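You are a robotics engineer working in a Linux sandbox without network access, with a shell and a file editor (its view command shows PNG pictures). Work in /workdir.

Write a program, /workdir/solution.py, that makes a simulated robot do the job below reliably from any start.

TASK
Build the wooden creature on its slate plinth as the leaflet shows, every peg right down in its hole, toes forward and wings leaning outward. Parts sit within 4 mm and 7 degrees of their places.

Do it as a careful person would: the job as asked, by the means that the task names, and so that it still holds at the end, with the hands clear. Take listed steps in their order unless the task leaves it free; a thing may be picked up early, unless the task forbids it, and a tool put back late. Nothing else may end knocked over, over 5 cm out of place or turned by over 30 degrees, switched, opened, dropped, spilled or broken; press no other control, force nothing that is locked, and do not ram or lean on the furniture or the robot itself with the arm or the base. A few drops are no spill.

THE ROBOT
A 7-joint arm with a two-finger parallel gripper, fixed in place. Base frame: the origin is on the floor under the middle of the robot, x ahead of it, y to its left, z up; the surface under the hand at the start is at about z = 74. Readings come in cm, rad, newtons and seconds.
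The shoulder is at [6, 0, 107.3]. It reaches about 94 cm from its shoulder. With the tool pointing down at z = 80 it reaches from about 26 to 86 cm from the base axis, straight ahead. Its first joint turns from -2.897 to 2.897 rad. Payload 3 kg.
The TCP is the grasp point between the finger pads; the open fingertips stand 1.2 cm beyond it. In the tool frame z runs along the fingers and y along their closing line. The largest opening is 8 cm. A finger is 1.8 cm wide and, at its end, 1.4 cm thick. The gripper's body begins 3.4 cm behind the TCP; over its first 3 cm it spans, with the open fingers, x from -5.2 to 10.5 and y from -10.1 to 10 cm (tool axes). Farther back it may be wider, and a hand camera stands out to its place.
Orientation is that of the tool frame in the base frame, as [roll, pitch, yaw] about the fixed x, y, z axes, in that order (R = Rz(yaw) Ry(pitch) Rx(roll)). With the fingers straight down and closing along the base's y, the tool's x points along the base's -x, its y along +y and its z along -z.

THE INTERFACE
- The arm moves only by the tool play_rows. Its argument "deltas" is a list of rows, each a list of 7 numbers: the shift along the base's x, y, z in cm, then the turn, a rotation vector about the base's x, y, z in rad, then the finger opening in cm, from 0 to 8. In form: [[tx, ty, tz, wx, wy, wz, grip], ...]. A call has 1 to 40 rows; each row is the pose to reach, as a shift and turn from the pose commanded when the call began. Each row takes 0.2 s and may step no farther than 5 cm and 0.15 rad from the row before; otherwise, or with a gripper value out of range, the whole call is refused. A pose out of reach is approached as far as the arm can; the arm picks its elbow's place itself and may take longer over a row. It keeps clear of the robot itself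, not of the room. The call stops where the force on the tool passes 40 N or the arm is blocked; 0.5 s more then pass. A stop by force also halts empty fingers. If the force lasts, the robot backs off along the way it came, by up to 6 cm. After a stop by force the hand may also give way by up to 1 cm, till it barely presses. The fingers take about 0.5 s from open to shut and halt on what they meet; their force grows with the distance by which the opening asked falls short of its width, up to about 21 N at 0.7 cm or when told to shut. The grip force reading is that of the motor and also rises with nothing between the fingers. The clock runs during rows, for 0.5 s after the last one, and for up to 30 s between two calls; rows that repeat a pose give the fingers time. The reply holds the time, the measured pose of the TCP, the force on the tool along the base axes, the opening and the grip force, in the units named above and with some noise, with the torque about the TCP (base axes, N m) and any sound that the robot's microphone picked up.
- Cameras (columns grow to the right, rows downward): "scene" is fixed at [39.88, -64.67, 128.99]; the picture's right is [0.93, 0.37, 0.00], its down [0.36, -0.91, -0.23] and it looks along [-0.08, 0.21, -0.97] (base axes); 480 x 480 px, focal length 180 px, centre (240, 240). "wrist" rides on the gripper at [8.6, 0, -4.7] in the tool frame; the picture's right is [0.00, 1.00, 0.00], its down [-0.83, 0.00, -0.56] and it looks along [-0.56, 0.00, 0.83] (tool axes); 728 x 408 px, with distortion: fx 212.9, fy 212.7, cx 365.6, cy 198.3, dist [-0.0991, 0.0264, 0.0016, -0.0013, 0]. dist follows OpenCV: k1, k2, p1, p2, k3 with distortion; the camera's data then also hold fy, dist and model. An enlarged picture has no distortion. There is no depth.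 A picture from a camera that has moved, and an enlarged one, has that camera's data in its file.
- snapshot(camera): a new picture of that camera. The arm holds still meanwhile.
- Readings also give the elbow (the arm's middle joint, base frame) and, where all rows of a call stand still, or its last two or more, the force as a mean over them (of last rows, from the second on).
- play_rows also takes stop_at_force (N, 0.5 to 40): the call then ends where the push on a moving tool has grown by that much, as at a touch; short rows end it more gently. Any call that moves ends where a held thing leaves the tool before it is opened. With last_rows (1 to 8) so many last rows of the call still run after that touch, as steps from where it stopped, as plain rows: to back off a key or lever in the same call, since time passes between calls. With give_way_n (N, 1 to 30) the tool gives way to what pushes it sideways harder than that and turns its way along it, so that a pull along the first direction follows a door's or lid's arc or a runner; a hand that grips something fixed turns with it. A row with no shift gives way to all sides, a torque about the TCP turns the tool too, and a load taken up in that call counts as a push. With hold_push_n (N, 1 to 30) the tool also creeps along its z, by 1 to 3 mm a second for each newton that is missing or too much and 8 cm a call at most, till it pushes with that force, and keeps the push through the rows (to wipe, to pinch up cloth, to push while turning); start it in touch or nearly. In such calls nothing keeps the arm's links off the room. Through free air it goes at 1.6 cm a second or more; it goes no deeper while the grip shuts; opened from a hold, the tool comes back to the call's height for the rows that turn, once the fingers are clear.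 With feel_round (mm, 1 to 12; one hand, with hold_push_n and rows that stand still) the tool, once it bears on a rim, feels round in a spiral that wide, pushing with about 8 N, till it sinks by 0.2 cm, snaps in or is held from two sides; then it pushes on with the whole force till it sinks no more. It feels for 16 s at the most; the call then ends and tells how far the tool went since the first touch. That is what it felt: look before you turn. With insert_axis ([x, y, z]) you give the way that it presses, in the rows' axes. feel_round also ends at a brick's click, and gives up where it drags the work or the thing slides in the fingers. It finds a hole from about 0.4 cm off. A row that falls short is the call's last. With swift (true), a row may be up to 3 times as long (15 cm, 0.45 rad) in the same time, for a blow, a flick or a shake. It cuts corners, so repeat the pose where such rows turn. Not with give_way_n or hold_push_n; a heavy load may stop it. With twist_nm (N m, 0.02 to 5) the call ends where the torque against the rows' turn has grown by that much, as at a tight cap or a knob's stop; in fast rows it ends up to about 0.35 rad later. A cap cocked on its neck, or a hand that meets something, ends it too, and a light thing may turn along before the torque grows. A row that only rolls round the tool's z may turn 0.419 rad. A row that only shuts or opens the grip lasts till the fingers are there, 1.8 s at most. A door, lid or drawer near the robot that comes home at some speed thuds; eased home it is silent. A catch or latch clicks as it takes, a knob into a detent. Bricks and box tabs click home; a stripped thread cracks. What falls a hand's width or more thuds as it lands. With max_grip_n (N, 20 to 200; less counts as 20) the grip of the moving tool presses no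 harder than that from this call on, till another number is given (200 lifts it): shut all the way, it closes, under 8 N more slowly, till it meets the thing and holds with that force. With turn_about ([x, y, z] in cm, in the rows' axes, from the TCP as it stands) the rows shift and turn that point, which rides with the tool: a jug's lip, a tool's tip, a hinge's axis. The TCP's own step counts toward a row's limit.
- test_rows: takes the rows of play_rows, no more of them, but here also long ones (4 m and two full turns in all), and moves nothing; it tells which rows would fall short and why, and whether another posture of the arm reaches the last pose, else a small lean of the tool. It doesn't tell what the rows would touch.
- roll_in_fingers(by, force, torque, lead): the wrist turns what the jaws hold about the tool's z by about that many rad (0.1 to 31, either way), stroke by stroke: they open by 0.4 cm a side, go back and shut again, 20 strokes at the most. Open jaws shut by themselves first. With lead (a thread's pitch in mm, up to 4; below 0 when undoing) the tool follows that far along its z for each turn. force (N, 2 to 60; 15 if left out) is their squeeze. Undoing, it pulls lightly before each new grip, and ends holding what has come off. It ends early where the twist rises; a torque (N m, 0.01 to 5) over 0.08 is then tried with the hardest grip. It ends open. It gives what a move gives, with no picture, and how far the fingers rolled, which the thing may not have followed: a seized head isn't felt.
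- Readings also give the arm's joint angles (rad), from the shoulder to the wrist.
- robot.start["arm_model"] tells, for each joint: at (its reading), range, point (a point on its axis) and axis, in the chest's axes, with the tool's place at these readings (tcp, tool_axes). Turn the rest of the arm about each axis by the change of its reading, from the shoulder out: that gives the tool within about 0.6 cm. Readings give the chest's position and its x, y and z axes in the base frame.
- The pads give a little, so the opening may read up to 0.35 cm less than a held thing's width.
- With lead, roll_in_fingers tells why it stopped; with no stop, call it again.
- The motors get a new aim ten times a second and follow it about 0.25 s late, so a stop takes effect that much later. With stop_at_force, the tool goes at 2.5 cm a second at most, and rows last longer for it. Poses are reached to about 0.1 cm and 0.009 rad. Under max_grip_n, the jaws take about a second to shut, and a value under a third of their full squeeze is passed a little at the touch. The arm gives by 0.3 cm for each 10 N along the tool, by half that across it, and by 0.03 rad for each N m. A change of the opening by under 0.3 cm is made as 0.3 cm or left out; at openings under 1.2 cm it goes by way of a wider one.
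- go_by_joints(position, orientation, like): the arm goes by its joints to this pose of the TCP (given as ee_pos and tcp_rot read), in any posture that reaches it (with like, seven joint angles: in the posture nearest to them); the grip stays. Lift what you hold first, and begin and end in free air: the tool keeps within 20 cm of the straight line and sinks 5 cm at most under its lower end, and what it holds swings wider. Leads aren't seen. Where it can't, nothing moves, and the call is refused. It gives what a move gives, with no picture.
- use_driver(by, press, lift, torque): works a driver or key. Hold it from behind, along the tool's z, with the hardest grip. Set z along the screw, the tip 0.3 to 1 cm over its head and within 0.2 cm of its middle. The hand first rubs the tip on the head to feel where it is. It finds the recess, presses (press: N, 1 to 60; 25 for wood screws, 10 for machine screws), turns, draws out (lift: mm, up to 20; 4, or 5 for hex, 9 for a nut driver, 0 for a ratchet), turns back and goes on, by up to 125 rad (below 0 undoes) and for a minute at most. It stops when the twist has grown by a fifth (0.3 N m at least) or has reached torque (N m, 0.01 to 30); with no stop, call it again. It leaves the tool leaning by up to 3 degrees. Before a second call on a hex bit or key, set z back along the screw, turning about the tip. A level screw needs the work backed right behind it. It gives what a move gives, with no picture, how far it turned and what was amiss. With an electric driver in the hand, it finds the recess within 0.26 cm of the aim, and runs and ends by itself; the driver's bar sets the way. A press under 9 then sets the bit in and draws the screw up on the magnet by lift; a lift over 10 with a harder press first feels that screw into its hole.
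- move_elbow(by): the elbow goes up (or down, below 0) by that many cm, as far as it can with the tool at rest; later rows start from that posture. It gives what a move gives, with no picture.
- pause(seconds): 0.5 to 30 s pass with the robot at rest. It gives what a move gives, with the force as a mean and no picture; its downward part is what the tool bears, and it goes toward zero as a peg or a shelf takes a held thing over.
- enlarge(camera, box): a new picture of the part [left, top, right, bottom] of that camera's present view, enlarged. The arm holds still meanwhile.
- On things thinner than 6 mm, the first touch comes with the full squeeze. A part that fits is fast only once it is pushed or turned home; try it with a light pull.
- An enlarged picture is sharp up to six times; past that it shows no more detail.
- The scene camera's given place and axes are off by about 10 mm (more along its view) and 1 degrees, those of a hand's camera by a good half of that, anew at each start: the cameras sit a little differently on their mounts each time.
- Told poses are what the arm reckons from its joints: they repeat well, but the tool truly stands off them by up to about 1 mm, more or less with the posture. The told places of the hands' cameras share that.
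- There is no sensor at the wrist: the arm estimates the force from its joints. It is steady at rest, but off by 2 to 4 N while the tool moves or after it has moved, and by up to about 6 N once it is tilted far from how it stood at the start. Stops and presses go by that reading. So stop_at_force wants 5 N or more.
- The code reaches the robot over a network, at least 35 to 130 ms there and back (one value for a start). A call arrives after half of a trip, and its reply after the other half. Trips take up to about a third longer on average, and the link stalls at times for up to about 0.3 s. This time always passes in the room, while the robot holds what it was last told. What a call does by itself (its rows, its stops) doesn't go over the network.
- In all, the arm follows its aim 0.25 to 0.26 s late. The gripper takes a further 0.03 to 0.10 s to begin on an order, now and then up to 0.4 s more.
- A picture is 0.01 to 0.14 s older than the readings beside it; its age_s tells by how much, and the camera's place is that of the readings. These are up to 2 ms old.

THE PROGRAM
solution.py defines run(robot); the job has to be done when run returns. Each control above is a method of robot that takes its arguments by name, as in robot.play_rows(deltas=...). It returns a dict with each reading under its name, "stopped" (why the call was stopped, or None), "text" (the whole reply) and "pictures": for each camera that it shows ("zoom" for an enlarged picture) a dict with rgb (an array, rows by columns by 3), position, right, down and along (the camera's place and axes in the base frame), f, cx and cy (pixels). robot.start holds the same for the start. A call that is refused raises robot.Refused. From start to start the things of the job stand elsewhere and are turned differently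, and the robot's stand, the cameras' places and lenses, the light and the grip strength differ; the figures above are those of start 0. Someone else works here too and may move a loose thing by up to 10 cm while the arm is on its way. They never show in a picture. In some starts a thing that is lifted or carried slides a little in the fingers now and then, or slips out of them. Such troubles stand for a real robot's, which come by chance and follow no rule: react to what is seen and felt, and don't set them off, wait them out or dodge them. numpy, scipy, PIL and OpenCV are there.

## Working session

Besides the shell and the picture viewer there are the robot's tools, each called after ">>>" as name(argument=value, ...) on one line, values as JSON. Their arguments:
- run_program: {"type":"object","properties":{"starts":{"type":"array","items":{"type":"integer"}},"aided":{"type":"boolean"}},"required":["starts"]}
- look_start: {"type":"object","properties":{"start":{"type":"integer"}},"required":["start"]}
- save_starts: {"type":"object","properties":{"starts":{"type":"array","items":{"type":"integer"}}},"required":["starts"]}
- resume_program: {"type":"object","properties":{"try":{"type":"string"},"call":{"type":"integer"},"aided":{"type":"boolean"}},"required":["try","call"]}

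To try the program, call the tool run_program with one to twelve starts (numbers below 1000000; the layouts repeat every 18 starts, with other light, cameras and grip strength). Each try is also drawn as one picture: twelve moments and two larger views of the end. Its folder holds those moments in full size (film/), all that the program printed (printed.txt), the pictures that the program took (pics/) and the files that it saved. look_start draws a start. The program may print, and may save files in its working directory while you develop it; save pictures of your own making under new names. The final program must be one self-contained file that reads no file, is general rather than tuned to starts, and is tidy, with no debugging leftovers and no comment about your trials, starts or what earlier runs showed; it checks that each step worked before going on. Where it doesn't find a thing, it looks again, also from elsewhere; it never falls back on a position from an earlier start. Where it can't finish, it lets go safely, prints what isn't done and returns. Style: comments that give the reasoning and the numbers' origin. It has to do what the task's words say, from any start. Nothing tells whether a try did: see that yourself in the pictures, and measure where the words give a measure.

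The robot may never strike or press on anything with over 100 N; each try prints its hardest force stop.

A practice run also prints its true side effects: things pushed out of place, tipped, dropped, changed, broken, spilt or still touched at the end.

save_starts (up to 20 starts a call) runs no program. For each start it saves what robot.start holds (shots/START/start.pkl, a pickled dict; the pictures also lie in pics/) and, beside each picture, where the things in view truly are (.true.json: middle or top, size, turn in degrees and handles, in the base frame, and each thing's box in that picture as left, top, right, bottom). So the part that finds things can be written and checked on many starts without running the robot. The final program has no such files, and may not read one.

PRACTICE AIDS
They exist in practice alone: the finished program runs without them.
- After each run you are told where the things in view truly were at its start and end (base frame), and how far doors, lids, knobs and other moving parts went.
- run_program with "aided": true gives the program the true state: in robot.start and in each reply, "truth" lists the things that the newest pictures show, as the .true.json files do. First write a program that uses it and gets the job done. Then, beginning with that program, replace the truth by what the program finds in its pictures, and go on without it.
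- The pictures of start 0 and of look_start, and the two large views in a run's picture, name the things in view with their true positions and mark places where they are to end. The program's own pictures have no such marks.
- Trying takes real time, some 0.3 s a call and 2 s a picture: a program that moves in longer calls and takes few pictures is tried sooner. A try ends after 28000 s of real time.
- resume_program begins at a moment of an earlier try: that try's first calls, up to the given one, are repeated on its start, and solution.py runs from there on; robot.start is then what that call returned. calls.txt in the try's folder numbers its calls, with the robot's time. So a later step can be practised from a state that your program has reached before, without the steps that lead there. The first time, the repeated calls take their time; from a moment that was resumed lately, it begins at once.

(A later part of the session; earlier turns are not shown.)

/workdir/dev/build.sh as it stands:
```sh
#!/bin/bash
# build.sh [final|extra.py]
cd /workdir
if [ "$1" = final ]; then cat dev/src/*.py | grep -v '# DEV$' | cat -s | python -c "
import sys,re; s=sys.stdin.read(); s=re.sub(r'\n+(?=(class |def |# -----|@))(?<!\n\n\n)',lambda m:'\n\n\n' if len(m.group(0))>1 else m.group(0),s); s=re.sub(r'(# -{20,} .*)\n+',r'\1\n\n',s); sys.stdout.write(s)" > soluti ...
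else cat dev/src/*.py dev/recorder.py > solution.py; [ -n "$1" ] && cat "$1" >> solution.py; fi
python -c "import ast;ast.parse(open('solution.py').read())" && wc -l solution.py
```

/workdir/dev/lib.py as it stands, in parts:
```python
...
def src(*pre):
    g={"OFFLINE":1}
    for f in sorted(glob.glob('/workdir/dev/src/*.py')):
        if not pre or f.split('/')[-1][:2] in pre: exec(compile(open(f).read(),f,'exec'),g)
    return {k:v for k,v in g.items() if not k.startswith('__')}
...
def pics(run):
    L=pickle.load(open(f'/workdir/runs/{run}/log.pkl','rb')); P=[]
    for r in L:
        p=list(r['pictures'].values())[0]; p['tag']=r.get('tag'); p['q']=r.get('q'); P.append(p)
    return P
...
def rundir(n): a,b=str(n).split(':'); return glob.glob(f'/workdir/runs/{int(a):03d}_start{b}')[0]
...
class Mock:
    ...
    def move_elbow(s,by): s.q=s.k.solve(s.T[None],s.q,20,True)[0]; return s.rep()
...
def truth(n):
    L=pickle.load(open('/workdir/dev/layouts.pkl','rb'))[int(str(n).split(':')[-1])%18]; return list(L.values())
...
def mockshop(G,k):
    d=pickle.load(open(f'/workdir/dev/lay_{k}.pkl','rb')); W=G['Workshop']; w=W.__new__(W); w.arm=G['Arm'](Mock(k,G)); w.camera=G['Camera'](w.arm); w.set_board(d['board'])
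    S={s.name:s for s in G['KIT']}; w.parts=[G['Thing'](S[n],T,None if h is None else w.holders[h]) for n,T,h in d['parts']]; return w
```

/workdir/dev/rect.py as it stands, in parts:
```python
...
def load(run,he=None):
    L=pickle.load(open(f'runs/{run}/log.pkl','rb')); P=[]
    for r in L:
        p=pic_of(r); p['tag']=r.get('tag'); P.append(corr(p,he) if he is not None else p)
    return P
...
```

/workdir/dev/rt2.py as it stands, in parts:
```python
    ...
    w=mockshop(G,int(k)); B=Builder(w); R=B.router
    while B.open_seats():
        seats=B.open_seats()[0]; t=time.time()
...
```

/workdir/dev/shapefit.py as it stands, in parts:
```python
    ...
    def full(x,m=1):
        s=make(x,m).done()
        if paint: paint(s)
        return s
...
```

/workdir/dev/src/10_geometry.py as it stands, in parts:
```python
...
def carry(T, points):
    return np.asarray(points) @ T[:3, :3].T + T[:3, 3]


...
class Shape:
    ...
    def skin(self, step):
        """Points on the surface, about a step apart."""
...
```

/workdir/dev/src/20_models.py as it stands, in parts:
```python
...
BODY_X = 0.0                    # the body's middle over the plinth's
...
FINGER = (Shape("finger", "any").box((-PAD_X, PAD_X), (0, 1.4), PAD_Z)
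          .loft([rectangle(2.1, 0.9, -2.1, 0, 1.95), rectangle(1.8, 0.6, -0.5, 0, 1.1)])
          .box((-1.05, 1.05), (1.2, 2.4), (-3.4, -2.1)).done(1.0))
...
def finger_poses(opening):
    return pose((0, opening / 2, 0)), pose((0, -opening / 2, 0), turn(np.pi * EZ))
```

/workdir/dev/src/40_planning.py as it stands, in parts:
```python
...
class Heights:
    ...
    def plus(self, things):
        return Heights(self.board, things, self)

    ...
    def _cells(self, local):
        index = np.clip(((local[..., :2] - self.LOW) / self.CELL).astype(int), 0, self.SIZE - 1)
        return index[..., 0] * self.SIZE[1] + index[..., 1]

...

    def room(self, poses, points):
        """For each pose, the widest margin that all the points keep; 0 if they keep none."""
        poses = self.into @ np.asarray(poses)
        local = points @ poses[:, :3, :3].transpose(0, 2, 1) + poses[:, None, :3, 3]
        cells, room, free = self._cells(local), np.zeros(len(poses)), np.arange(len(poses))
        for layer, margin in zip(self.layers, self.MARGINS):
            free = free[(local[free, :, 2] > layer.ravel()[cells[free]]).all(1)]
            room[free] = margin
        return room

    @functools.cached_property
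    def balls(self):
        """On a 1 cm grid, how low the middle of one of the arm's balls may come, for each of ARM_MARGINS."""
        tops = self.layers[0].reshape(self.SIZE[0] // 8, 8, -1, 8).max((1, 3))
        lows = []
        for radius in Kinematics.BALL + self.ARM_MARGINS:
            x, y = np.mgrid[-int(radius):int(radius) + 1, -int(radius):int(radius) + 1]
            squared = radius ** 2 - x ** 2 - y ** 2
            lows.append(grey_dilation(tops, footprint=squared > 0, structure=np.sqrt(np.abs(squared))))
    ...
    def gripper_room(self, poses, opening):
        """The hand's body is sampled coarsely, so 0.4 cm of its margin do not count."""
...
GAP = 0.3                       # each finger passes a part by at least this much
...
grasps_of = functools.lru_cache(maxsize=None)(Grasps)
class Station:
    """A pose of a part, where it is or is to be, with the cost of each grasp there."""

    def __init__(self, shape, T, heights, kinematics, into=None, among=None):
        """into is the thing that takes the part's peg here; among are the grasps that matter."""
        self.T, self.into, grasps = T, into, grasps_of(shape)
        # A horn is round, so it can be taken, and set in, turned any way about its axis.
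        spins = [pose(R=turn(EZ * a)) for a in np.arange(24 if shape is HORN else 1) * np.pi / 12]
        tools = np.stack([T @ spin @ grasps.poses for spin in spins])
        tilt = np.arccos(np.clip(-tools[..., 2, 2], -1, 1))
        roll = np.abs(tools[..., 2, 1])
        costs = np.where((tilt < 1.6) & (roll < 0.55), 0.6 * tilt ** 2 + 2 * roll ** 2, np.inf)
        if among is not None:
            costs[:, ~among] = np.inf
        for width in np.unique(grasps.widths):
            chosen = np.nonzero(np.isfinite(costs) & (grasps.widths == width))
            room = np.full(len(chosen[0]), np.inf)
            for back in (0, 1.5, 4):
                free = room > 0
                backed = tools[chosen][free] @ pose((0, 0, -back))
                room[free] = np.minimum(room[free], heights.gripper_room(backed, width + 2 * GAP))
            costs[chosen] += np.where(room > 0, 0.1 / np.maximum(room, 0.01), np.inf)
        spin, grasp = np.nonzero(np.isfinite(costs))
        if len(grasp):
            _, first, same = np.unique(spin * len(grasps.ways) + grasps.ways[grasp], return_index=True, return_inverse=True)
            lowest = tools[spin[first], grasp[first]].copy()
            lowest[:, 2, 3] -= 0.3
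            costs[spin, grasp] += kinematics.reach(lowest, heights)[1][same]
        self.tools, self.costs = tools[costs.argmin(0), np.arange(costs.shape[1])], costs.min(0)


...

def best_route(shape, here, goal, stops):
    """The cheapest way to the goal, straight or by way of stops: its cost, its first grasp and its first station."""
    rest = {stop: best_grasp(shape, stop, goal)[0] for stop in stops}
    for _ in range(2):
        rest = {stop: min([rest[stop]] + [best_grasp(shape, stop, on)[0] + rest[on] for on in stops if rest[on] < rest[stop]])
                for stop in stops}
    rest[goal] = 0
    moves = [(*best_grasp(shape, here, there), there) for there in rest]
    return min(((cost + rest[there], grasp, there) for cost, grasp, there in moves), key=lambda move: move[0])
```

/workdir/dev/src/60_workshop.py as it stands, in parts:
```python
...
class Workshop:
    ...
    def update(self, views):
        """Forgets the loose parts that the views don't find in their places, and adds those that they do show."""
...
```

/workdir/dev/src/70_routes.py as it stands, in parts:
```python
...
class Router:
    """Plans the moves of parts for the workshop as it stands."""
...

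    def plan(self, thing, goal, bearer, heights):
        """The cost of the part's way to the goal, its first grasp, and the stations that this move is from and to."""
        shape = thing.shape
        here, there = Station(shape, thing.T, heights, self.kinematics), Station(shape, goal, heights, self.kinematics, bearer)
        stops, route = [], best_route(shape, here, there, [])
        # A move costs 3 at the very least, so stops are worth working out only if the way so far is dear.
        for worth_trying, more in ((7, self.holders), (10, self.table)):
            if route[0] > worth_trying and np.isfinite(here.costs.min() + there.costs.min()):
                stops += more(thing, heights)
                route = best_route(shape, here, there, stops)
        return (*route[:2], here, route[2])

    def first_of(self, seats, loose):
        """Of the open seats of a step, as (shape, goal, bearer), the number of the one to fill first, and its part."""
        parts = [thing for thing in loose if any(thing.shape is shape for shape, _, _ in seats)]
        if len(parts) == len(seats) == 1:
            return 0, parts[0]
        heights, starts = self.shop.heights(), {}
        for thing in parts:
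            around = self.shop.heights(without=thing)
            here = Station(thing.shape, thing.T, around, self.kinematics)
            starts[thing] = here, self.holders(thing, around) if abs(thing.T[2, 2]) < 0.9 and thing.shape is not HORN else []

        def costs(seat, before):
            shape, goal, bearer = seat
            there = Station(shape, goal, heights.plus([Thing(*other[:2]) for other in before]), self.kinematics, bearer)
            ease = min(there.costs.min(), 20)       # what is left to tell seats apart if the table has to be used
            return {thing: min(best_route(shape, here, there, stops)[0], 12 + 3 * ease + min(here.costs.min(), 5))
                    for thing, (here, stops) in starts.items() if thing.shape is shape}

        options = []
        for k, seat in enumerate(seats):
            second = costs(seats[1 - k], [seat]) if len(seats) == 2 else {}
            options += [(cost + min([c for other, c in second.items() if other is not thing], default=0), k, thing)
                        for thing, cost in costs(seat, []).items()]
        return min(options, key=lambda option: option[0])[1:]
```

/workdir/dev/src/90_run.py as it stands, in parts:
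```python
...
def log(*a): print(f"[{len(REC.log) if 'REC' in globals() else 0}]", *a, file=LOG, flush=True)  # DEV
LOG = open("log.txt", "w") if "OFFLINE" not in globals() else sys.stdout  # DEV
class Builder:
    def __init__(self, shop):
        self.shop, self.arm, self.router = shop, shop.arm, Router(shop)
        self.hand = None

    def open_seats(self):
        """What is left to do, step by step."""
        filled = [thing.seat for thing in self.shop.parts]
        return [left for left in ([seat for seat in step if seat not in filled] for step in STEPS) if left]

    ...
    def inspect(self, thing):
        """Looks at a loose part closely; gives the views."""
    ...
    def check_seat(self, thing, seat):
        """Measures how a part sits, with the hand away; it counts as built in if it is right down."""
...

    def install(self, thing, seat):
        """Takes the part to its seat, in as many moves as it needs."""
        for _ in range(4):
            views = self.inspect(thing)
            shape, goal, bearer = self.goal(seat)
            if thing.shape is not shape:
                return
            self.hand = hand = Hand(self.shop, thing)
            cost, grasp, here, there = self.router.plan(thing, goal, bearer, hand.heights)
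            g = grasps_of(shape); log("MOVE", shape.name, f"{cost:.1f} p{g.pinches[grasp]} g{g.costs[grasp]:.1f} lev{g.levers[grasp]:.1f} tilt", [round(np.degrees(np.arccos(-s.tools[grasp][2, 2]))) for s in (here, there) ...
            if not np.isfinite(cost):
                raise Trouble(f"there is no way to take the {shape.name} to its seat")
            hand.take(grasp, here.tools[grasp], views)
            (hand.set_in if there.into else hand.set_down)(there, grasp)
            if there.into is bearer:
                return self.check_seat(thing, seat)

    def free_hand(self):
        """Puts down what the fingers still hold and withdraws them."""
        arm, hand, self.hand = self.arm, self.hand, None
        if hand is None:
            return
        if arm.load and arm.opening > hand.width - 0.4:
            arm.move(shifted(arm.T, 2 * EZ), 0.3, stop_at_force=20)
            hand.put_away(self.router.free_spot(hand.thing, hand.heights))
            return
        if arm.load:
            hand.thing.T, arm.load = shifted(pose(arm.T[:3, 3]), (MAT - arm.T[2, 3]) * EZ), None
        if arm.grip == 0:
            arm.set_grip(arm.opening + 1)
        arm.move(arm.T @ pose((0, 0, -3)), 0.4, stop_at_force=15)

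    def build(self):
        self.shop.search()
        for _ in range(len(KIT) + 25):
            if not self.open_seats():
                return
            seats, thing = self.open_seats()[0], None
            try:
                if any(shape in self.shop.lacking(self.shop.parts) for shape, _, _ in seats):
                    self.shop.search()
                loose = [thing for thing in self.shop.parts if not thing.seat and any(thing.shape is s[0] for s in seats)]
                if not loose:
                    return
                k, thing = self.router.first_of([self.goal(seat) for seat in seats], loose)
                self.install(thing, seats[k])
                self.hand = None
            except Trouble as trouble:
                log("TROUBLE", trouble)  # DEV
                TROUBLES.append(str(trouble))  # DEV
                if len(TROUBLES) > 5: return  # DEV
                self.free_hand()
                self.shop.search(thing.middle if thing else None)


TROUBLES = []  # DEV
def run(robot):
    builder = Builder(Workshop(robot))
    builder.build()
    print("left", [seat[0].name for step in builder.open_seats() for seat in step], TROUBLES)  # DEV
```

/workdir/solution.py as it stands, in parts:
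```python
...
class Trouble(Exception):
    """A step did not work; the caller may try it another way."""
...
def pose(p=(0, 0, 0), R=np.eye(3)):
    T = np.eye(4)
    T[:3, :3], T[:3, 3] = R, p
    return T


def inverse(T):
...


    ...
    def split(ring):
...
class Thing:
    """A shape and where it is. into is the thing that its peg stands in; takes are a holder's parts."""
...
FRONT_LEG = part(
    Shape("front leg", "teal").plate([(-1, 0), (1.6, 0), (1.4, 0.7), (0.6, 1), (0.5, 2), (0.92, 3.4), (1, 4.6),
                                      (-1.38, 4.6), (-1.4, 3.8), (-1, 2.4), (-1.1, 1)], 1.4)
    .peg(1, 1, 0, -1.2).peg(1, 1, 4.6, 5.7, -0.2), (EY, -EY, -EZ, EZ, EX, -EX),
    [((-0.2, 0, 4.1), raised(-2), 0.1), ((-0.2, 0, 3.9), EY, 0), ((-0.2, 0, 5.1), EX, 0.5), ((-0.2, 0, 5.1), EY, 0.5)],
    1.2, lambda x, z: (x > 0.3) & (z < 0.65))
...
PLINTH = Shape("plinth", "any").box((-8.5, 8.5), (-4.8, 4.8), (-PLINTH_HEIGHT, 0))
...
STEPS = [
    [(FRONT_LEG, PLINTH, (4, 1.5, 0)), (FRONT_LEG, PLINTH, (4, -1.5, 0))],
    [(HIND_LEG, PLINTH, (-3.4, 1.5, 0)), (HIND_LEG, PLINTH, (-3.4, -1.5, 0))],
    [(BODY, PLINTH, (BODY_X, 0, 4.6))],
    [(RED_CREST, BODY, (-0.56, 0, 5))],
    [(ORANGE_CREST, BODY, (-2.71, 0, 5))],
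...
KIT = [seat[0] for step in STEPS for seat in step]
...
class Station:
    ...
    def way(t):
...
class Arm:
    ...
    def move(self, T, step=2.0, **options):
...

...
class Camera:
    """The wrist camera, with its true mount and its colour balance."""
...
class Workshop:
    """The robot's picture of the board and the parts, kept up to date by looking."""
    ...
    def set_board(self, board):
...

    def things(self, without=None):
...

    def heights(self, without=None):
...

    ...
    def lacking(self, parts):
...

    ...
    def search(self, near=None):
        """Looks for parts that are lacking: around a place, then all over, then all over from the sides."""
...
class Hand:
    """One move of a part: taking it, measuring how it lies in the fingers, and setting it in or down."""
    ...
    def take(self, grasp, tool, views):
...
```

```bash
cd /workdir/dev && python - <<'E'
p='src/40_planning.py'; s=open(p).read()
a=s.index("    def room(self, poses, points):"); b=s.index("    @functools.cached_property")
s=s[:a]+'''    def room(self, poses, points):
        """For each pose, the widest margin that all the points keep; 0 if they keep none."""
        poses, points = np.float32(self.into @ np.asarray(poses)), np.float32(points)
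        kept = np.full(len(poses), len(self.MARGINS))
        for some in (points[::12], points):     # a few points rule out most poses, and fast
            free = np.flatnonzero(kept)
            local = points_by_pose = poses[free, :3, :3] @ some.T + poses[free, :3, 3:]
            cells, z = self._cells(np.moveaxis(local, 1, -1)), local[:, 2]
            for k, layer in enumerate(self.layers):
                clear = (z > layer.ravel()[cells]).all(1) & (kept[free] > k)
                kept[free[~clear]] = k
                free, cells, z = free[clear], cells[clear], z[clear]
        return np.r_[0, self.MARGINS][kept]

'''.replace("points_by_pose = ","")+s[b:]
s=s.replace('''        index = np.clip(((local[..., :2] - self.LOW) / self.CELL).astype(int), 0, self.SIZE - 1)
        return index[..., 0] * self.SIZE[1] + index[..., 1]''','''        i, j = (np.clip((local[..., k] - float(self.LOW[k])) / self.CELL, 0, int(self.SIZE[k]) - 1).astype(np.int32) for k in (0, 1))
        return i * int(self.SIZE[1]) + j''')
s=s.replace('''def best_route(shape, here, goal, stops):
    """The cheapest way to the goal, straight or by way of stops: its cost, its first grasp and its first station."""''','''def best_route(shape, here, goal, stops, straight=True):
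    """The cheapest way to the goal, by way of stops or, if allowed, straight: its cost, first grasp and first station."""''')
s=s.replace("    rest[goal] = 0\n","    rest[goal] = 0 if straight else np.inf\n")
s=s.replace('''into=None, among=None):
        """into is the thing that takes the part's peg here; among are the grasps that matter."""''','''into=None):
        """into is the thing that takes the part's peg here."""''')
s=s.replace('''        if among is not None:
            costs[:, ~among] = np.inf
''','')
open(p,'w').write(s)

p='src/70_routes.py'; s=open(p).read()
s=s.replace('''    def plan(self, thing, goal, bearer, heights):
        """The cost of the part's way to the goal, its first grasp, and the stations that this move is from and to."""
        shape = thing.shape
        here, there = Station(shape, thing.T, heights, self.kinematics), Station(shape, goal, heights, self.kinematics, bearer)
        stops, route = [], best_route(shape, here, there, [])
''','''    def plan(self, thing, goal, bearer, heights, now=None):
        """The cost of the part's way to the goal, its first grasp, and the stations that this move is from and to.

        With now, the heights as they are, the part is taken early, to wait at a stop until things stand as in heights.
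        """
        shape = thing.shape
        here = Station(shape, thing.T, now or heights, self.kinematics)
        there = Station(shape, goal, heights, self.kinematics, bearer)
        stops, route = [], best_route(shape, here, there, [], not now)
''').replace("route = best_route(shape, here, there, stops)\n        return","route = best_route(shape, here, there, stops, not now)\n        return")
s=s.replace('''    def first_of(self''','''    def gets_harder(self, thing, now, later):
        """Whether the part is going to lose a good share of its easy grasps."""
        before, after = (np.exp(-Station(thing.shape, thing.T, heights, self.kinematics).costs).sum() for heights in (now, later))
        return after < 0.6 * before

    def first_of(self''')
open(p,'w').write(s)

p='src/90_run.py'; s=open(p).read()
a=s.index("    def install(self"); b=s.index("    def free_hand")
s=s[:a]+'''    def move(self, thing, views, cost, grasp, here, there):
        shape = thing.shape
        g = grasps_of(shape); log("MOVE", shape.name, f"{cost:.1f} p{g.pinches[grasp]} g{g.costs[grasp]:.1f} lev{g.levers[grasp]:.1f} tilt", [round(np.degrees(np.arccos(-s.tools[grasp][2, 2]))) for s in (here, there)], f"c{here.costs[grasp]:.1f}/{there.costs[grasp]:.1f} ->", there.into.shape.name if there.into else "table")  # DEV
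        if not np.isfinite(cost):
            raise Trouble(f"there is no way to take the {shape.name} to its seat")
        self.hand = Hand(self.shop, thing)
        self.hand.take(grasp, here.tools[grasp], views)
        (self.hand.set_in if there.into else self.hand.set_down)(there, grasp)
        self.hand = None

    def install(self, thing, seat):
        """Takes the part to its seat, in as many moves as it needs."""
        for _ in range(4):
            views = self.inspect(thing)
            shape, goal, bearer = self.goal(seat)
            if thing.shape is not shape:
                return
            self.move(thing, views, *self.router.plan(thing, goal, bearer, self.shop.heights(without=thing)))
            if thing.into is bearer:
                return self.check_seat(thing, seat)

    def make_way(self, thing):
        """Moves a part to a holder or a free spot now, if the creature would later keep the arm from it."""
        shop, creature = self.shop, {PLINTH: self.shop.plinth}
        earlier = list(itertools.takewhile(lambda step: all(seat[0] is not thing.shape for seat in step), STEPS))
        standing = []
        for shape, bearer, place in itertools.chain(*earlier):
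            creature[shape] = Thing(shape, creature[bearer].T @ pose(place))
            standing.append(creature[shape])
        _, bearer, place = next(seat for seat in STEPS[len(earlier)] if seat[0] is thing.shape)
        goal, now = creature[bearer].T @ pose(place), shop.heights(without=thing)
        later = now.plus(standing)
        if self.router.gets_harder(thing, now, later):
            waiting, early = (self.router.plan(thing, goal, creature[bearer], later, heights)[0] for heights in (None, now))
            log("make way?", thing.shape.name, round(waiting, 1), round(early, 1))  # DEV
            if early < waiting - 0.5:
                shape, views = thing.shape, self.inspect(thing)
                if thing.shape is shape:
                    self.move(thing, views, *self.router.plan(thing, goal, creature[bearer], later, now))

'''+s[b:]
a=s.index("    def build(self):"); b=s.index("TROUBLES = []")
s=s[:a]+'''    def next_job(self):
        """The next part to handle and its seat; no seat if it is only to be checked for lying in the way."""
        shop, seats = self.shop, self.open_seats()[0]
        if any(shape in shop.lacking(shop.parts) for shape, _, _ in seats):
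            shop.search()
        loose = [thing for thing in shop.parts if not thing.seat]
        for thing in loose:
            if thing not in self.checked and all(thing.shape is not seat[0] for seat in seats):
                return thing, None
        due = [thing for thing in loose if any(thing.shape is seat[0] for seat in seats)]
        if not due:
            raise Trouble(f"the {seats[0][0].name} is not to be found")
        k, thing = self.router.first_of([self.goal(seat) for seat in seats], due)
        return thing, seats[k]

    def build(self):
        setbacks = 0
        while self.open_seats() and setbacks < 20:
            thing = None
            snapshot(self)  # DEV
            try:
                thing, seat = self.next_job()
                if seat:
                    self.install(thing, seat)
                    setbacks += not thing.seat
                else:
                    self.checked.add(thing)
                    self.make_way(thing)
            except Trouble as trouble:
                log("TROUBLE", trouble)  # DEV
                TROUBLES.append(str(trouble))  # DEV
                if len(TROUBLES) > 5: return  # DEV
                setbacks += 1
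                self.free_hand()
                self.shop.search(thing.middle if thing else None)


def snapshot(b): "REC" in globals() and REC.snapshot(b)  # DEV
'''+s[b:]
s=s.replace("        self.hand = None\n\n    def open_seats","        self.hand, self.checked = None, set()\n\n    def open_seats")
s=s.replace("    builder = Builder(Workshop(robot))\n","    builder = Builder(Workshop(robot))\n")
open(p,'w').write(s)
E
cat > recorder.py <<'E'


# DEV ONLY
import pickle, time, traceback, base64, zlib
_run = run
STATE = None
_SEATS = [s for st in STEPS for s in st]
def dump_state(b):
    w = b.shop; T = w.things()
    return dict(board=w.board, plinth=w.plinth.T, mount=w.camera.mount, grey=w.camera.grey, told=w.camera.told, grip=float(w.arm.grip),
                parts=[(p.shape.name, p.T, T.index(p.into) if p.into in T else None, _SEATS.index(p.seat) if p.seat else None, p in b.checked) for p in w.parts])
def load_state(robot, d):
    w = Workshop.__new__(Workshop); w.arm = Arm(robot); w.camera = Camera(w.arm); w.set_board(d['board']); w.plinth.T = d['plinth']
    w.camera.mount, w.camera.grey, w.camera.told, w.arm.grip = d['mount'], d['grey'], d['told'], d['grip']; S = {s.name: s for s in KIT}
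    w.parts = [Thing(S[p[0]], p[1]) for p in d['parts']]; T = w.things(); b = Builder(w)
    for t, p in zip(w.parts, d['parts']):
        t.into, t.seat = None if p[2] is None else T[p[2]], None if p[3] is None else _SEATS[p[3]]
        if p[4]: b.checked.add(t)
    return b
class _Rec:
    def __init__(s, r):
        s._r, s.start, s.Refused, s.states = r, r.start, r.Refused, {}
        if STATE:
            s.start = dict(STATE['start'], **STATE['last']); s.start['pictures'] = {k: dict(p, rgb=np.zeros((408, 728, 3), 'u1')) for k, p in STATE['start']['pictures'].items()}
        s.log = [('start', {}, _Rec.pack(s.start))] + [('skip', {}, '')] * (STATE['call'] if STATE else 0)
    def snapshot(s, b): s.states[len(s.log) - 1] = dump_state(b)
    @staticmethod
    def pack(rep):
        rep = dict(rep); rep['pictures'] = {k: dict(p, rgb=cv2.imencode('.png', p['rgb'], [16, 1])[1]) for k, p in (rep.get('pictures') or {}).items()}; return rep
    def __getattr__(s, n):
        def f(**kw):
            try: rep = getattr(s._r, n)(**kw)
            except s.Refused as e: s.log.append((n, kw, str(e))); log('    REFUSED', n, str(e)[:150]); raise
            s.log.append((n, kw, s.pack(rep)))
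            for line in rep['text'].split('\n'):
                if 'leant' in line or 'sound' in line or 'heard' in line: log('    !!', line[:150])
            return rep
        return f
def run(robot):
    r = _Rec(robot); globals()['REC'] = r; t0 = time.time(); c0 = time.process_time()
    try:
        if STATE:
            b = load_state(r, STATE['state']); globals().get('resumed', Builder.build)(b); print('left', [s[0].name for st in b.open_seats() for s in st], TROUBLES)
        else: _run(r)
    except Exception: traceback.print_exc(file=sys.stdout, limit=-4); traceback.print_exc(file=LOG)
    finally:
        pickle.dump(r.log, open('rec.pkl', 'wb')); pickle.dump(r.states, open('states.pkl', 'wb')); print('wall', round(time.time() - t0), 'cpu', round(time.process_time() - c0))
E
cat > resume.py <<'E'
# resume.py RUN:START CALL [extra.py]: builds a solution.py that goes on from the last snapshot at or before CALL
from lib import *
import base64,zlib,os
d=rundir(sys.argv[1]); L=pickle.load(open(d+'/rec.pkl','rb')); S=pickle.load(open(d+'/states.pkl','rb')); call=max(k for k in S if k<=int(sys.argv[2]))
last=next(r for n,kw,r in L[call::-1] if not isinstance(r,str) and r.get('ee_pos') is not None and n!='test_rows')
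start=dict(L[0][2]); start['pictures']={k:dict(p,rgb=None) for k,p in start['pictures'].items()}
st=dict(call=call,state=S[call],start=start,last={k:last[k] for k in ('ee_pos','tcp_rot','joint angles','wrist_force','opening','stopped')})
open('/tmp/extra.py','w').write(f"\nSTATE = pickle.loads(zlib.decompress(base64.b64decode({base64.b64encode(zlib.compress(pickle.dumps(st)))!r})))\n"+(open(sys.argv[3]).read() if len(sys.argv)>3 else ''))
os.system('/workdir/dev/build.sh /tmp/extra.py'); print('resume at call',call,'of',d)
E
python - <<'E'
p='rt2.py'; s=open(p).read()
s=s.replace("    while B.open_seats():","""    def fake(thing,views,cost,g,here,there):
        gr=grasps_of(thing.shape); print(k,'  staged',thing.shape.name,round(cost,1),'to',there.into.shape.name if there.into else 'table'); thing.T,thing.into=there.tools[g]@inverse(gr.poses[g]),there.into
    B.move=fake; B.inspect=lambda t:None; t=time.time()
    for p in list(w.parts):
        if p.shape is not FRONT_LEG: B.make_way(p)
    print('staging took',round(time.time()-t))
    while B.open_seats():""")
open(p,'w').write(s)
E
time python rt2.py 3
```

```text
[0] make way? tail 5.7 8.4
[0] make way? left wing inf 14.2
3   staged left wing 14.2 to table
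[0] make way? horn 6.4 10.7
staging took 20
3 front leg 1 11.8 p0 g0.7 l1.0 t8/8 c0.2/0.3 table | 8.1 p0 g0.8 l1.1 t30/60 c0.6/0.8 holder | 2.9 p1 g0.2 l0.2 t0/0 c0.1/0.1 plinth 10s
3 front leg 0 6.7 p0 g0.8 l1.1 t31/60 c1.2/1.7 plinth 0s
3 tail 0 5.7 p0 g0.7 l0.4 t31/30 c1.9/0.4 body 0s
3 left wing 0 7.7 p3 g1.9 l0.1 t6/83 c1.0/2.3 body 3s
3 right wing 0 6.7 p3 g1.8 l1.9 t37/60 c0.8/0.8 body 0s
3 horn 1 11.5 p0 g1.3 l1.1 t14/16 c0.6/0.5 table | 6.6 p0 g1.0 l0.9 t10/83 c1.0/1.7 head 10s
3 horn 0 6.4 p0 g0.8 l0.8 t5/90 c0.4/2.4 head 1s
real	0m50.730s
user	0m48.134s
sys	0m2.584s
```

```bash
cd /workdir/dev && ./build.sh
cat > lg.sh <<'E'
#!/bin/bash
# short log of a run: lg.sh RUN [START]
for d in /workdir/runs/$(printf %03d $1)_start${2:-*}; do echo "== $d"; python - $d/log.txt <<'P'
import sys,re,ast
seat=[]
for l in open(sys.argv[1]):
    l=l.rstrip(); m=re.search(r'SEAT (.*?) (\d) ([\d.]+) (\(.*\))',l)
    if m:
        s,w=ast.literal_eval(m[4])
        if float(m[3])<.65 or max(map(abs,s))>.15 or max(map(abs,w[:2]))>.05 or m[2]!='3': print(l[:140])
        else: seat.append(m[1])
    elif re.search(r'TROUBLE|slid\?|felt|!!|REFUSED|forgets|Error|File|lacking \[.+\]',l): print(l[:170])
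    elif re.search(r'inspect .* \d \[',l):
        v=[float(x) for x in re.findall(r', ([\d.]+)\)',l)]
        if not v or v[0]<.65 or len(v)>1 and v[0]-v[1]<.1 or ' 3 [' not in l: print(l[:140])
    elif re.search(r'(before grasp|bearer|in hand) 0\.[0-5]',l): print(l[:140])
print('ok:',len(seat),'moves',sum('MOVE' in l for l in open(sys.argv[1])),'joints',sum('by joints' in l for l in open(sys.argv[1])))
P
done
E
chmod +x lg.sh
```

```text
1957 solution.py
```

>>> run_program(starts=[3,0,2,4])

```text
start 3: the program ran to its end; ended at 1109 s after 870 calls; force stops 0; side effects: model near wing is still touched; picture: runs/015_start3/film.png
truly, at the start (base frame, cm): slim front leg middle [67.7, -4.1, 75.3], turned 49.0 degrees; slim front leg middle [70.9, 30.9, 75.3], turned 29.0 degrees; big hind leg middle [74.8, 9.9, 78.0], turned -25.0 degrees; big hind leg middle [80.1, -15.8, 78.0], turned -43.0 degrees; creature body middle [56.0, -13.6, 77.1], turned -90.0 degrees; creature neck middle [70.7, 23.5, 75.8], turned -2.0 degrees; plumed tail middle [75.0, -8.8, 79.7], turned -90.0 degrees; red crest middle [65.0, -25.1, 77.1], turned -90.0 degrees; orange crest middle [56.0, -25.6, 76.6], turned -90.0 degrees; left wing middle [76.0, -2.6, 74.9], turned -138.0 degrees; right wing middle [64.1, 34.8, 75.7], turned 0.0 degrees; yellow ruff middle [56.0, 32.5, 75.9], turned -90.0 degrees; creature head middle [44.1, 33.5, 75.7], turned -77.0 degrees; cream horn middle [60.8, 27.7, 75.3], turned -61.0 degrees; cream horn middle [74.0, 47.3, 74.7], turned -58.0 degrees; slate plinth middle [58.5, 7.0, 75.9], turned -90.0 degrees
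truly, at the end (base frame, cm): slim front leg middle [60.0, 11.1, 79.4], turned -90.0 degrees; slim front leg middle [57.0, 11.1, 79.4], turned -90.0 degrees; big hind leg middle [57.0, 3.6, 79.4], turned -90.0 degrees; big hind leg middle [60.0, 3.6, 79.4], turned -90.0 degrees; creature body middle [58.5, 6.9, 84.3], turned -90.0 degrees; creature neck middle [58.5, 11.9, 88.5], turned -90.0 degrees; plumed tail middle [58.5, -0.7, 90.0], turned -90.0 degrees; red crest middle [58.5, 6.2, 87.5], turned -90.0 degrees; left wing middle [55.8, 6.3, 89.8], turned -90.0 degrees; right wing middle [64.1, 34.8, 75.7], turned 0.0 degrees; yellow ruff middle [56.0, 32.5, 75.9], turned -90.0 degrees; creature head middle [44.1, 33.5, 75.7], turned -77.0 degrees; slate plinth middle [58.5, 7.0, 75.9], turned -90.0 degrees; model parts board middle [66.0, 7.0, 75.2], turned -90.0 degrees; creature leaflet middle [93.5, 12.0, 87.3], turned -90.0 degrees
left ['left wing', 'right wing', 'ruff', 'head', 'horn', 'horn'] ['the left wing is not in the fingers as it should be', 'the left wing is not in the fingers as it should be', 'the left wing is not in the fingers as it should be', 'the left wing is not in the fingers as it should be', 'the left wing is not in the fingers as it should be', 'the left wing is not in the fingers as it should be']
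wall 1129 cpu 114

start 0: the program ran to its end; ended at 748 s after 602 calls; force stops 0; side effects: none; picture: runs/015_start0/film.png
truly, at the start (base frame, cm): slim front leg middle [61.7, -46.9, 75.3], turned 62.0 degrees; slim front leg middle [72.5, -28.6, 75.3], turned -36.0 degrees; big hind leg middle [44.8, -51.7, 78.0], turned -11.0 degrees; big hind leg middle [53.5, -51.5, 78.0], turned -81.0 degrees; creature body middle [26.5, -52.7, 77.1], turned -135.0 degrees; creature neck middle [73.5, -20.5, 75.8], turned 63.0 degrees; plumed tail middle [43.2, -62.8, 79.7], turned -135.0 degrees; red crest middle [24.7, -67.2, 77.1], turned -135.0 degrees; orange crest middle [18.0, -61.2, 76.6], turned -135.0 degrees; left wing middle [28.5, -69.9, 74.9], turned 63.0 degrees; right wing middle [82.0, -24.4, 75.1], turned 143.0 degrees; yellow ruff middle [59.0, -20.2, 75.9], turned -135.0 degrees; creature head middle [35.6, -12.4, 75.7], turned -110.0 degrees; cream horn middle [41.0, -25.5, 74.7], turned -20.0 degrees; cream horn middle [64.1, -33.2, 75.3], turned -168.0 degrees; slate plinth middle [42.8, -40.0, 75.9], turned -135.0 degrees
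truly, at the end (base frame, cm): big hind leg middle [41.4, -43.4, 79.4], turned -135.0 degrees; creature body middle [42.7, -40.0, 84.3], turned -135.0 degrees; creature neck middle [73.5, -20.5, 75.8], turned 63.0 degrees; plumed tail middle [37.4, -45.4, 90.0], turned -135.0 degrees; red crest middle [42.2, -40.5, 87.5], turned -134.0 degrees; orange crest middle [40.7, -42.0, 87.0], turned -135.0 degrees; left wing middle [28.4, -69.9, 74.9], turned 63.0 degrees; right wing middle [82.0, -24.4, 75.0], turned 143.0 degrees; yellow ruff middle [59.0, -20.1, 75.9], turned -135.0 degrees; creature head middle [35.6, -12.4, 75.7], turned -110.0 degrees; cream horn middle [54.1, -8.8, 74.7], turned -46.0 degrees; cream horn middle [64.1, -33.2, 75.3], turned -168.0 degrees; creature leaflet middle [71.0, -61.1, 87.3], turned -135.0 degrees; red relief ink can middle [112.6, -24.9, 76.7], turned -135.0 degrees; blue relief ink can middle [109.0, -12.9, 76.7], turned -135.0 degrees; model parts board middle [48.0, -45.2, 75.2], turned -135.0 degrees
left ['neck', 'left wing', 'right wing', 'ruff', 'head', 'horn', 'horn'] ['there is no way to take the neck to its seat', 'there is no way to take the neck to its seat', 'there is no way to take the neck to its seat', 'there is no way to take the neck to its seat', 'there is no way to take the neck to its seat', 'there is no way to take the neck to its seat']
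wall 722 cpu 92

start 2: the program ran to its end; ended at 235 s after 167 calls; force stops 0; side effects: none; picture: runs/015_start2/film.png
truly, at the start (base frame, cm): slim front leg middle [65.4, 10.1, 75.3], turned 0.0 degrees; slim front leg middle [66.0, 37.8, 75.3], turned -135.0 degrees; big hind leg middle [68.2, 1.3, 78.0], turned -100.0 degrees; big hind leg middle [71.9, -3.9, 78.0], turned 75.0 degrees; creature body middle [56.0, -8.5, 77.1], turned -90.0 degrees; creature neck middle [73.8, 46.4, 75.8], turned -49.0 degrees; plumed tail middle [75.0, -3.8, 79.7], turned -90.0 degrees; red crest middle [65.0, -20.1, 77.1], turned -90.0 degrees; left wing middle [79.9, -12.1, 74.6], turned -168.0 degrees; right wing middle [77.7, 36.7, 75.1], turned 130.0 degrees; yellow ruff middle [56.0, 37.5, 75.9], turned -90.0 degrees; creature head middle [60.5, 26.8, 76.3], turned -78.0 degrees; cream horn middle [50.4, 38.2, 75.1], turned 103.0 degrees
truly, at the end (base frame, cm): slim front leg middle [65.4, 7.8, 75.3], turned 0.0 degrees; slim front leg middle [66.0, 37.8, 75.3], turned -135.0 degrees; big hind leg middle [68.2, 1.3, 78.0], turned -100.0 degrees; big hind leg middle [71.9, -3.9, 78.0], turned 75.0 degrees; creature body middle [56.0, -8.5, 77.1], turned -90.0 degrees; creature neck middle [73.8, 46.4, 75.8], turned -49.0 degrees; plumed tail middle [75.0, -3.8, 79.7], turned -90.0 degrees; red crest middle [65.0, -20.1, 77.1], turned -90.0 degrees; left wing middle [79.9, -12.1, 74.6], turned -168.0 degrees; right wing middle [77.6, 36.7, 75.1], turned 130.0 degrees; yellow ruff middle [56.0, 37.5, 75.9], turned -90.0 degrees; creature head middle [60.5, 26.8, 76.3], turned -78.0 degrees; cream horn middle [50.3, 38.2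, 75.1], turned 103.0 degrees; cream horn middle [67.4, 30.6, 75.3], turned -41.0 degrees; model parts board middle [66.0, 12.0, 75.2], turned -90.0 degrees; slate plinth middle [58.5, 12.0, 75.9], turned -90.0 degrees
left ['front leg', 'front leg', 'hind leg', 'hind leg', 'body', 'red crest', 'orange crest', 'tail', 'neck', 'left wing', 'right wing', 'ruff', 'head', 'horn', 'horn'] ['there is no way to take the front leg to its seat', 'there is no way to take the front leg to its seat', 'there is no way to take the front leg to its seat', 'there is no way to take the front leg to its seat', 'the arm was stopped on its way (stopped in row 4: the held thing left the tool; the commanded pose is now the measured one)', 'there is no way to take the front leg to its seat']
wall 270 cpu 102

start 4: the program ran to its end; ended at 204 s after 148 calls; force stops 0; side effects: none; picture: runs/015_start4/film.png
truly, at the start (base frame, cm): slim front leg middle [70.9, -1.2, 75.3], turned -178.0 degrees; slim front leg middle [76.7, 10.9, 75.3], turned 24.0 degrees; big hind leg middle [80.7, -22.6, 78.0], turned 83.0 degrees; big hind leg middle [78.1, -0.8, 78.0], turned 79.0 degrees; creature body middle [56.0, -28.5, 77.1], turned -90.0 degrees; creature neck middle [67.4, 26.4, 75.8], turned 68.0 degrees; plumed tail middle [75.0, -23.8, 79.7], turned -90.0 degrees; red crest middle [65.0, -40.1, 77.1], turned -90.0 degrees; orange crest middle [56.0, -40.6, 76.6], turned -90.0 degrees; left wing middle [82.4, -31.6, 74.7], turned 179.0 degrees; right wing middle [80.6, 21.9, 75.1], turned -4.0 degrees; yellow ruff middle [56.0, 17.5, 75.9], turned -90.0 degrees; creature head middle [55.0, 9.5, 76.3], turned -169.0 degrees; cream horn middle [51.7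, 24.8, 75.3], turned -55.0 degrees; cream horn middle [71.6, 15.9, 75.3], turned -176.0 degrees; slate plinth middle [58.5, -8.0, 75.9], turned -90.0 degrees
truly, at the end (base frame, cm): slim front leg middle [70.9, -1.2, 75.3], turned -178.0 degrees; slim front leg middle [76.7, 10.9, 75.3], turned 24.0 degrees; big hind leg middle [80.7, -22.6, 78.0], turned 83.0 degrees; big hind leg middle [78.1, -0.8, 78.0], turned 79.0 degrees; creature body middle [56.0, -28.5, 77.1], turned -90.0 degrees; creature neck middle [67.4, 26.4, 75.8], turned 68.0 degrees; plumed tail middle [75.0, -23.8, 79.7], turned -90.0 degrees; red crest middle [65.0, -40.1, 77.1], turned -90.0 degrees; left wing middle [82.4, -31.6, 74.7], turned 179.0 degrees; right wing middle [80.6, 21.9, 75.1], turned -4.0 degrees; yellow ruff middle [56.0, 17.5, 75.9], turned -90.0 degrees; creature head middle [55.0, 9.5, 76.3], turned -169.0 degrees; cream horn middle [71.6, 15.9, 75.3], turned -176.0 degrees; creature leaflet middle [93.5, -3.0, 87.3], turned -90.0 degrees; model parts board middle [66.0, -8.0, 75.2], turned -90.0 degrees; slate plinth middle [58.5, -8.0, 75.9], turned -90.0 degrees
left ['front leg', 'front leg', 'hind leg', 'hind leg', 'body', 'red crest', 'orange crest', 'tail', 'neck', 'left wing', 'right wing', 'ruff', 'head', 'horn', 'horn'] ['there is no way to take the front leg to its seat', 'there is no way to take the front leg to its seat', 'there is no way to take the front leg to its seat', 'there is no way to take the front leg to its seat', 'there is no way to take the front leg to its seat', 'there is no way to take the front leg to its seat']
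wall 232 cpu 88
```

```bash
cd /workdir/dev; ./lg.sh 15
```

```text
== /workdir/runs/015_start0
[150]   in hand 0.26 ([0.07, -0.02, 0.04], [0.009, 0.009, -0.007])
[150]   slid? 0.99 ([-0.41, -0.04, -0.3], [-0.002, 0.002, -0.009])
[498]   slid? 0.61 ([-0.03, 0.04, 0.06], [0.007, 0.009, 0.002])
[528] TROUBLE there is no way to take the neck to its seat
[543] TROUBLE there is no way to take the neck to its seat
[558] TROUBLE there is no way to take the neck to its seat
[573] TROUBLE there is no way to take the neck to its seat
[588] TROUBLE there is no way to take the neck to its seat
[603] TROUBLE there is no way to take the neck to its seat
ok: 8 moves 17 joints 2
== /workdir/runs/015_start2
[63] TROUBLE there is no way to take the front leg to its seat
[81] TROUBLE there is no way to take the front leg to its seat
[97] TROUBLE there is no way to take the front leg to its seat
[113] TROUBLE there is no way to take the front leg to its seat
[148] TROUBLE the arm was stopped on its way (stopped in row 4: the held thing left the tool; the commanded pose is now the measured one)
[156]   forgets front leg [65.5  6.7 76.8]
[168] TROUBLE there is no way to take the front leg to its seat
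ok: 0 moves 6 joints 0
== /workdir/runs/015_start3
[200]   felt ([-0.06, -0.19, -0.27], [0.006, 0.006, 0.002]) [-1.3 -2.9  7.2]
[375] SEAT body 3 0.93 ([-0.16, -0.03, -0.02], [-0.003, -0.001, -0.001])
[597]   in hand 0.0 ([0.0, -0.0, 0.0], [0.0, -0.0, -0.0])
[597]   slid? 0.0 ([0.0, -0.0, 0.0], [0.0, -0.0, -0.0])
[597] TROUBLE the left wing is not in the fingers as it should be
[652]   in hand 0.0 ([-0.0, -0.0, 0.0], [0.0, -0.0, 0.0])
[652]   slid? 0.0 ([-0.0, -0.0, 0.0], [0.0, -0.0, 0.0])
[652] TROUBLE the left wing is not in the fingers as it should be
[709]   in hand 0.0 ([0.0, 0.0, 0.0], [-0.0, 0.0, -0.0])
[709]   slid? 0.0 ([0.0, 0.0, 0.0], [-0.0, 0.0, -0.0])
[709] TROUBLE the left wing is not in the fingers as it should be
[755]   in hand 0.56 ([-0.04, 0.01, -0.02], [-0.008, 0.009, -0.0])
[755]   slid? 0.57 ([-0.05, 0.01, -0.01], [-0.015, 0.012, -0.001])
[759]   in hand 0.0 ([0.0, 0.0, 0.0], [0.0, -0.0, -0.0])
[759]   slid? 0.0 ([0.0, 0.0, 0.0], [0.0, -0.0, -0.0])
[759] TROUBLE the left wing is not in the fingers as it should be
[810]   in hand 0.0 ([0.0, 0.0, 0.0], [-0.0, -0.0, -0.0])
[810]   slid? 0.0 ([0.0, 0.0, 0.0], [-0.0, -0.0, -0.0])
[810] TROUBLE the left wing is not in the fingers as it should be
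[871]   in hand 0.0 ([0.0, 0.0, 0.0], [-0.0, 0.0, 0.0])
[871]   slid? 0.0 ([0.0, 0.0, 0.0], [-0.0, 0.0, 0.0])
[871] TROUBLE the left wing is not in the fingers as it should be
ok: 8 moves 18 joints 7
== /workdir/runs/015_start4
[66] TROUBLE there is no way to take the front leg to its seat
[85] TROUBLE there is no way to take the front leg to its seat
[103] TROUBLE there is no way to take the front leg to its seat
[119] TROUBLE there is no way to take the front leg to its seat
[134] TROUBLE there is no way to take the front leg to its seat
[149] TROUBLE there is no way to take the front leg to its seat
ok: 0 moves 6 joints 0
```

```bash
cd /workdir/dev && cat > mk.py <<'E'
# mk.py RUN : store the first recognised layout of each start of that run; compare with the truth
from lib import *
G=src('10','20'); globals().update(G); S={s.name:s for s in KIT}
for d in sorted(glob.glob(f'/workdir/runs/{int(sys.argv[1]):03d}_start*')):
    n=int(d.split('start')[-1]); st=pickle.load(open(d+'/states.pkl','rb')); ks=[k for k in sorted(st) if st[k]['parts']]
    if not ks: print(n,'nothing'); continue
    s=st[ks[0]]; pickle.dump(dict(board=s['board'],parts=[(p[0],p[1],None if p[2] is None else p[2]-1) for p in s['parts']]),open(f'lay_{n%18}.pkl','wb')); out=[]
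    for name,T,*_ in s['parts']:
        m=carry(T,S[name].middle); dd,t=min(((np.linalg.norm(m-t['centre']),t) for t in truth(n)),key=lambda x:x[0]); tilt=np.degrees(np.arccos(np.clip(T[2,2],-1,1)))
        if dd>.35 and dd<3 or dd<3 and (name not in t['name'] or abs(tilt-t['tilt'])>6): out.append((name,t['name'],round(float(dd),2),round(tilt),t['tilt']))
    print(n,len(s['parts']),out)
E
python mk.py 15; cat > why.py <<'E'
from lib import *
G=src(); globals().update(G)
w=mockshop(G,int(sys.argv[1])); R=Router(w)
for t in w.parts:
    if t.shape.name==sys.argv[2]:
        H=w.heights(t); s=Station(t.shape,t.T,H,R.kinematics); g=grasps_of(t.shape); print(t.middle,t.T[:3,2],'feasible',np.isfinite(s.costs).sum(),'pinches',np.bincount(g.pinches[np.isfinite(s.costs)]))
        tools=t.T@g.poses; ok=(tools[:,2,2]<0)&(abs(tools[:,2,1])<.55); print(' oriented',np.bincount(g.pinches[ok]))
        for p in np.unique(g.pinches[ok]):
            k=ok&(g.pinches==p); o=g.widths[k][0]+2*GAP; f=H.room(tools[k],np.vstack([carry(F,FINGER.skin(.4)) for F in finger_poses(o)])); r=H.gripper_room(tools[k],o); print('  p',p,'fingers',(f>0).sum(),'hand',(r>0).sum())
        print(' near',[(o.shape.name,round(float(np.linalg.norm(carry(o.T,o.shape.skin(.4))[:,None]-carry(t.T,t.shape.skin(.4)),axis=2).min()),1)) for o in w.things(t) if np.linalg.norm(o.middle-t.middle)<11])
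E
python why.py 2 "front leg"; python why.py 4 "front leg"; python why.py 0 neck; grep -h "MOVE\|make way" ../runs/015_start4/log.txt | head -8;  grep -h "MOVE" ../runs/015_start2/log.txt
```

```text
0 15 []
2 15 []
3 15 []
4 15 [('ruff', 'yellow ruff', 0.75, 5, 0)]
[66.001 37.744 75.355] [-0.704  0.71  -0.009] feasible 111 pinches [111]
 oriented [1232    0  116]
  p 0 fingers 152 hand 118
  p 2 fingers 0 hand 0
 near [('holder', 0.6), ('holder', 6.0), ('holder', 1.3), ('holder', 5.9), ('ruff', 4.7), ('horn', 2.8)]
[65.409 10.047 75.305] [ 0.007 -1.    -0.004] feasible 0 pinches []
 oriented [1232    0  116]
  p 0 fingers 0 hand 0
  p 2 fingers 0 hand 0
 near [('plinth', 0.6), ('hind leg', 3.6)]
[70.928 -1.2   75.341] [-0.037  0.999 -0.005] feasible 7 pinches [6 0 1]
 oriented [1232    0  116]
  p 0 fingers 366 hand 6
  p 2 fingers 38 hand 1
 near [('holder', 5.1), ('holder', 5.2), ('hind leg', 4.6)]
[76.738 10.895 75.297] [ 0.403 -0.915  0.006] feasible 0 pinches []
 oriented [1302    0  144]
  p 0 fingers 0 hand 0
  p 2 fingers 0 hand 0
 near [('holder', 5.6), ('holder', 0.3), ('horn', 2.8)]
[ 73.539 -20.389  75.834] [ 0.891 -0.453 -0.008] feasible 0 pinches []
 oriented [ 386    0    0 1034]
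  p 0 fingers 0 hand 0
  p 3 fingers 0 hand 0
 near [('holder', 5.8), ('holder', 6.1), ('holder', 2.7), ('front leg', 2.9), ('right wing', 4.8)]
[55] make way? head 4.2 5.9
[55] make way? tail 5.8 11.8
[66] MOVE front leg inf p0 g0.5 lev0.0 tilt [90, 2] cinf/0.1 -> plinth
[85] MOVE front leg inf p0 g0.5 lev0.0 tilt [90, 2] cinf/0.1 -> plinth
[103] MOVE front leg inf p0 g0.5 lev0.0 tilt [90, 2] cinf/0.1 -> plinth
[119] MOVE front leg inf p0 g0.5 lev0.0 tilt [90, 2] cinf/0.1 -> plinth
[134] MOVE front leg inf p0 g0.5 lev0.0 tilt [90, 2] cinf/0.1 -> plinth
[149] MOVE front leg inf p0 g0.5 lev0.0 tilt [90, 2] cinf/0.1 -> plinth
[63] MOVE front leg inf p0 g0.5 lev0.0 tilt [90, 2] cinf/0.1 -> plinth
[81] MOVE front leg inf p0 g0.5 lev0.0 tilt [90, 2] cinf/0.1 -> plinth
[97] MOVE front leg inf p0 g0.5 lev0.0 tilt [90, 2] cinf/0.1 -> plinth
[113] MOVE front leg inf p0 g0.5 lev0.0 tilt [90, 2] cinf/0.1 -> plinth
[131] MOVE front leg 10.2 p2 g1.7 lev1.0 tilt [0, 0] c1.0/0.2 -> table
[168] MOVE front leg inf p0 g0.5 lev0.0 tilt [90, 2] cinf/0.1 -> plinth
```

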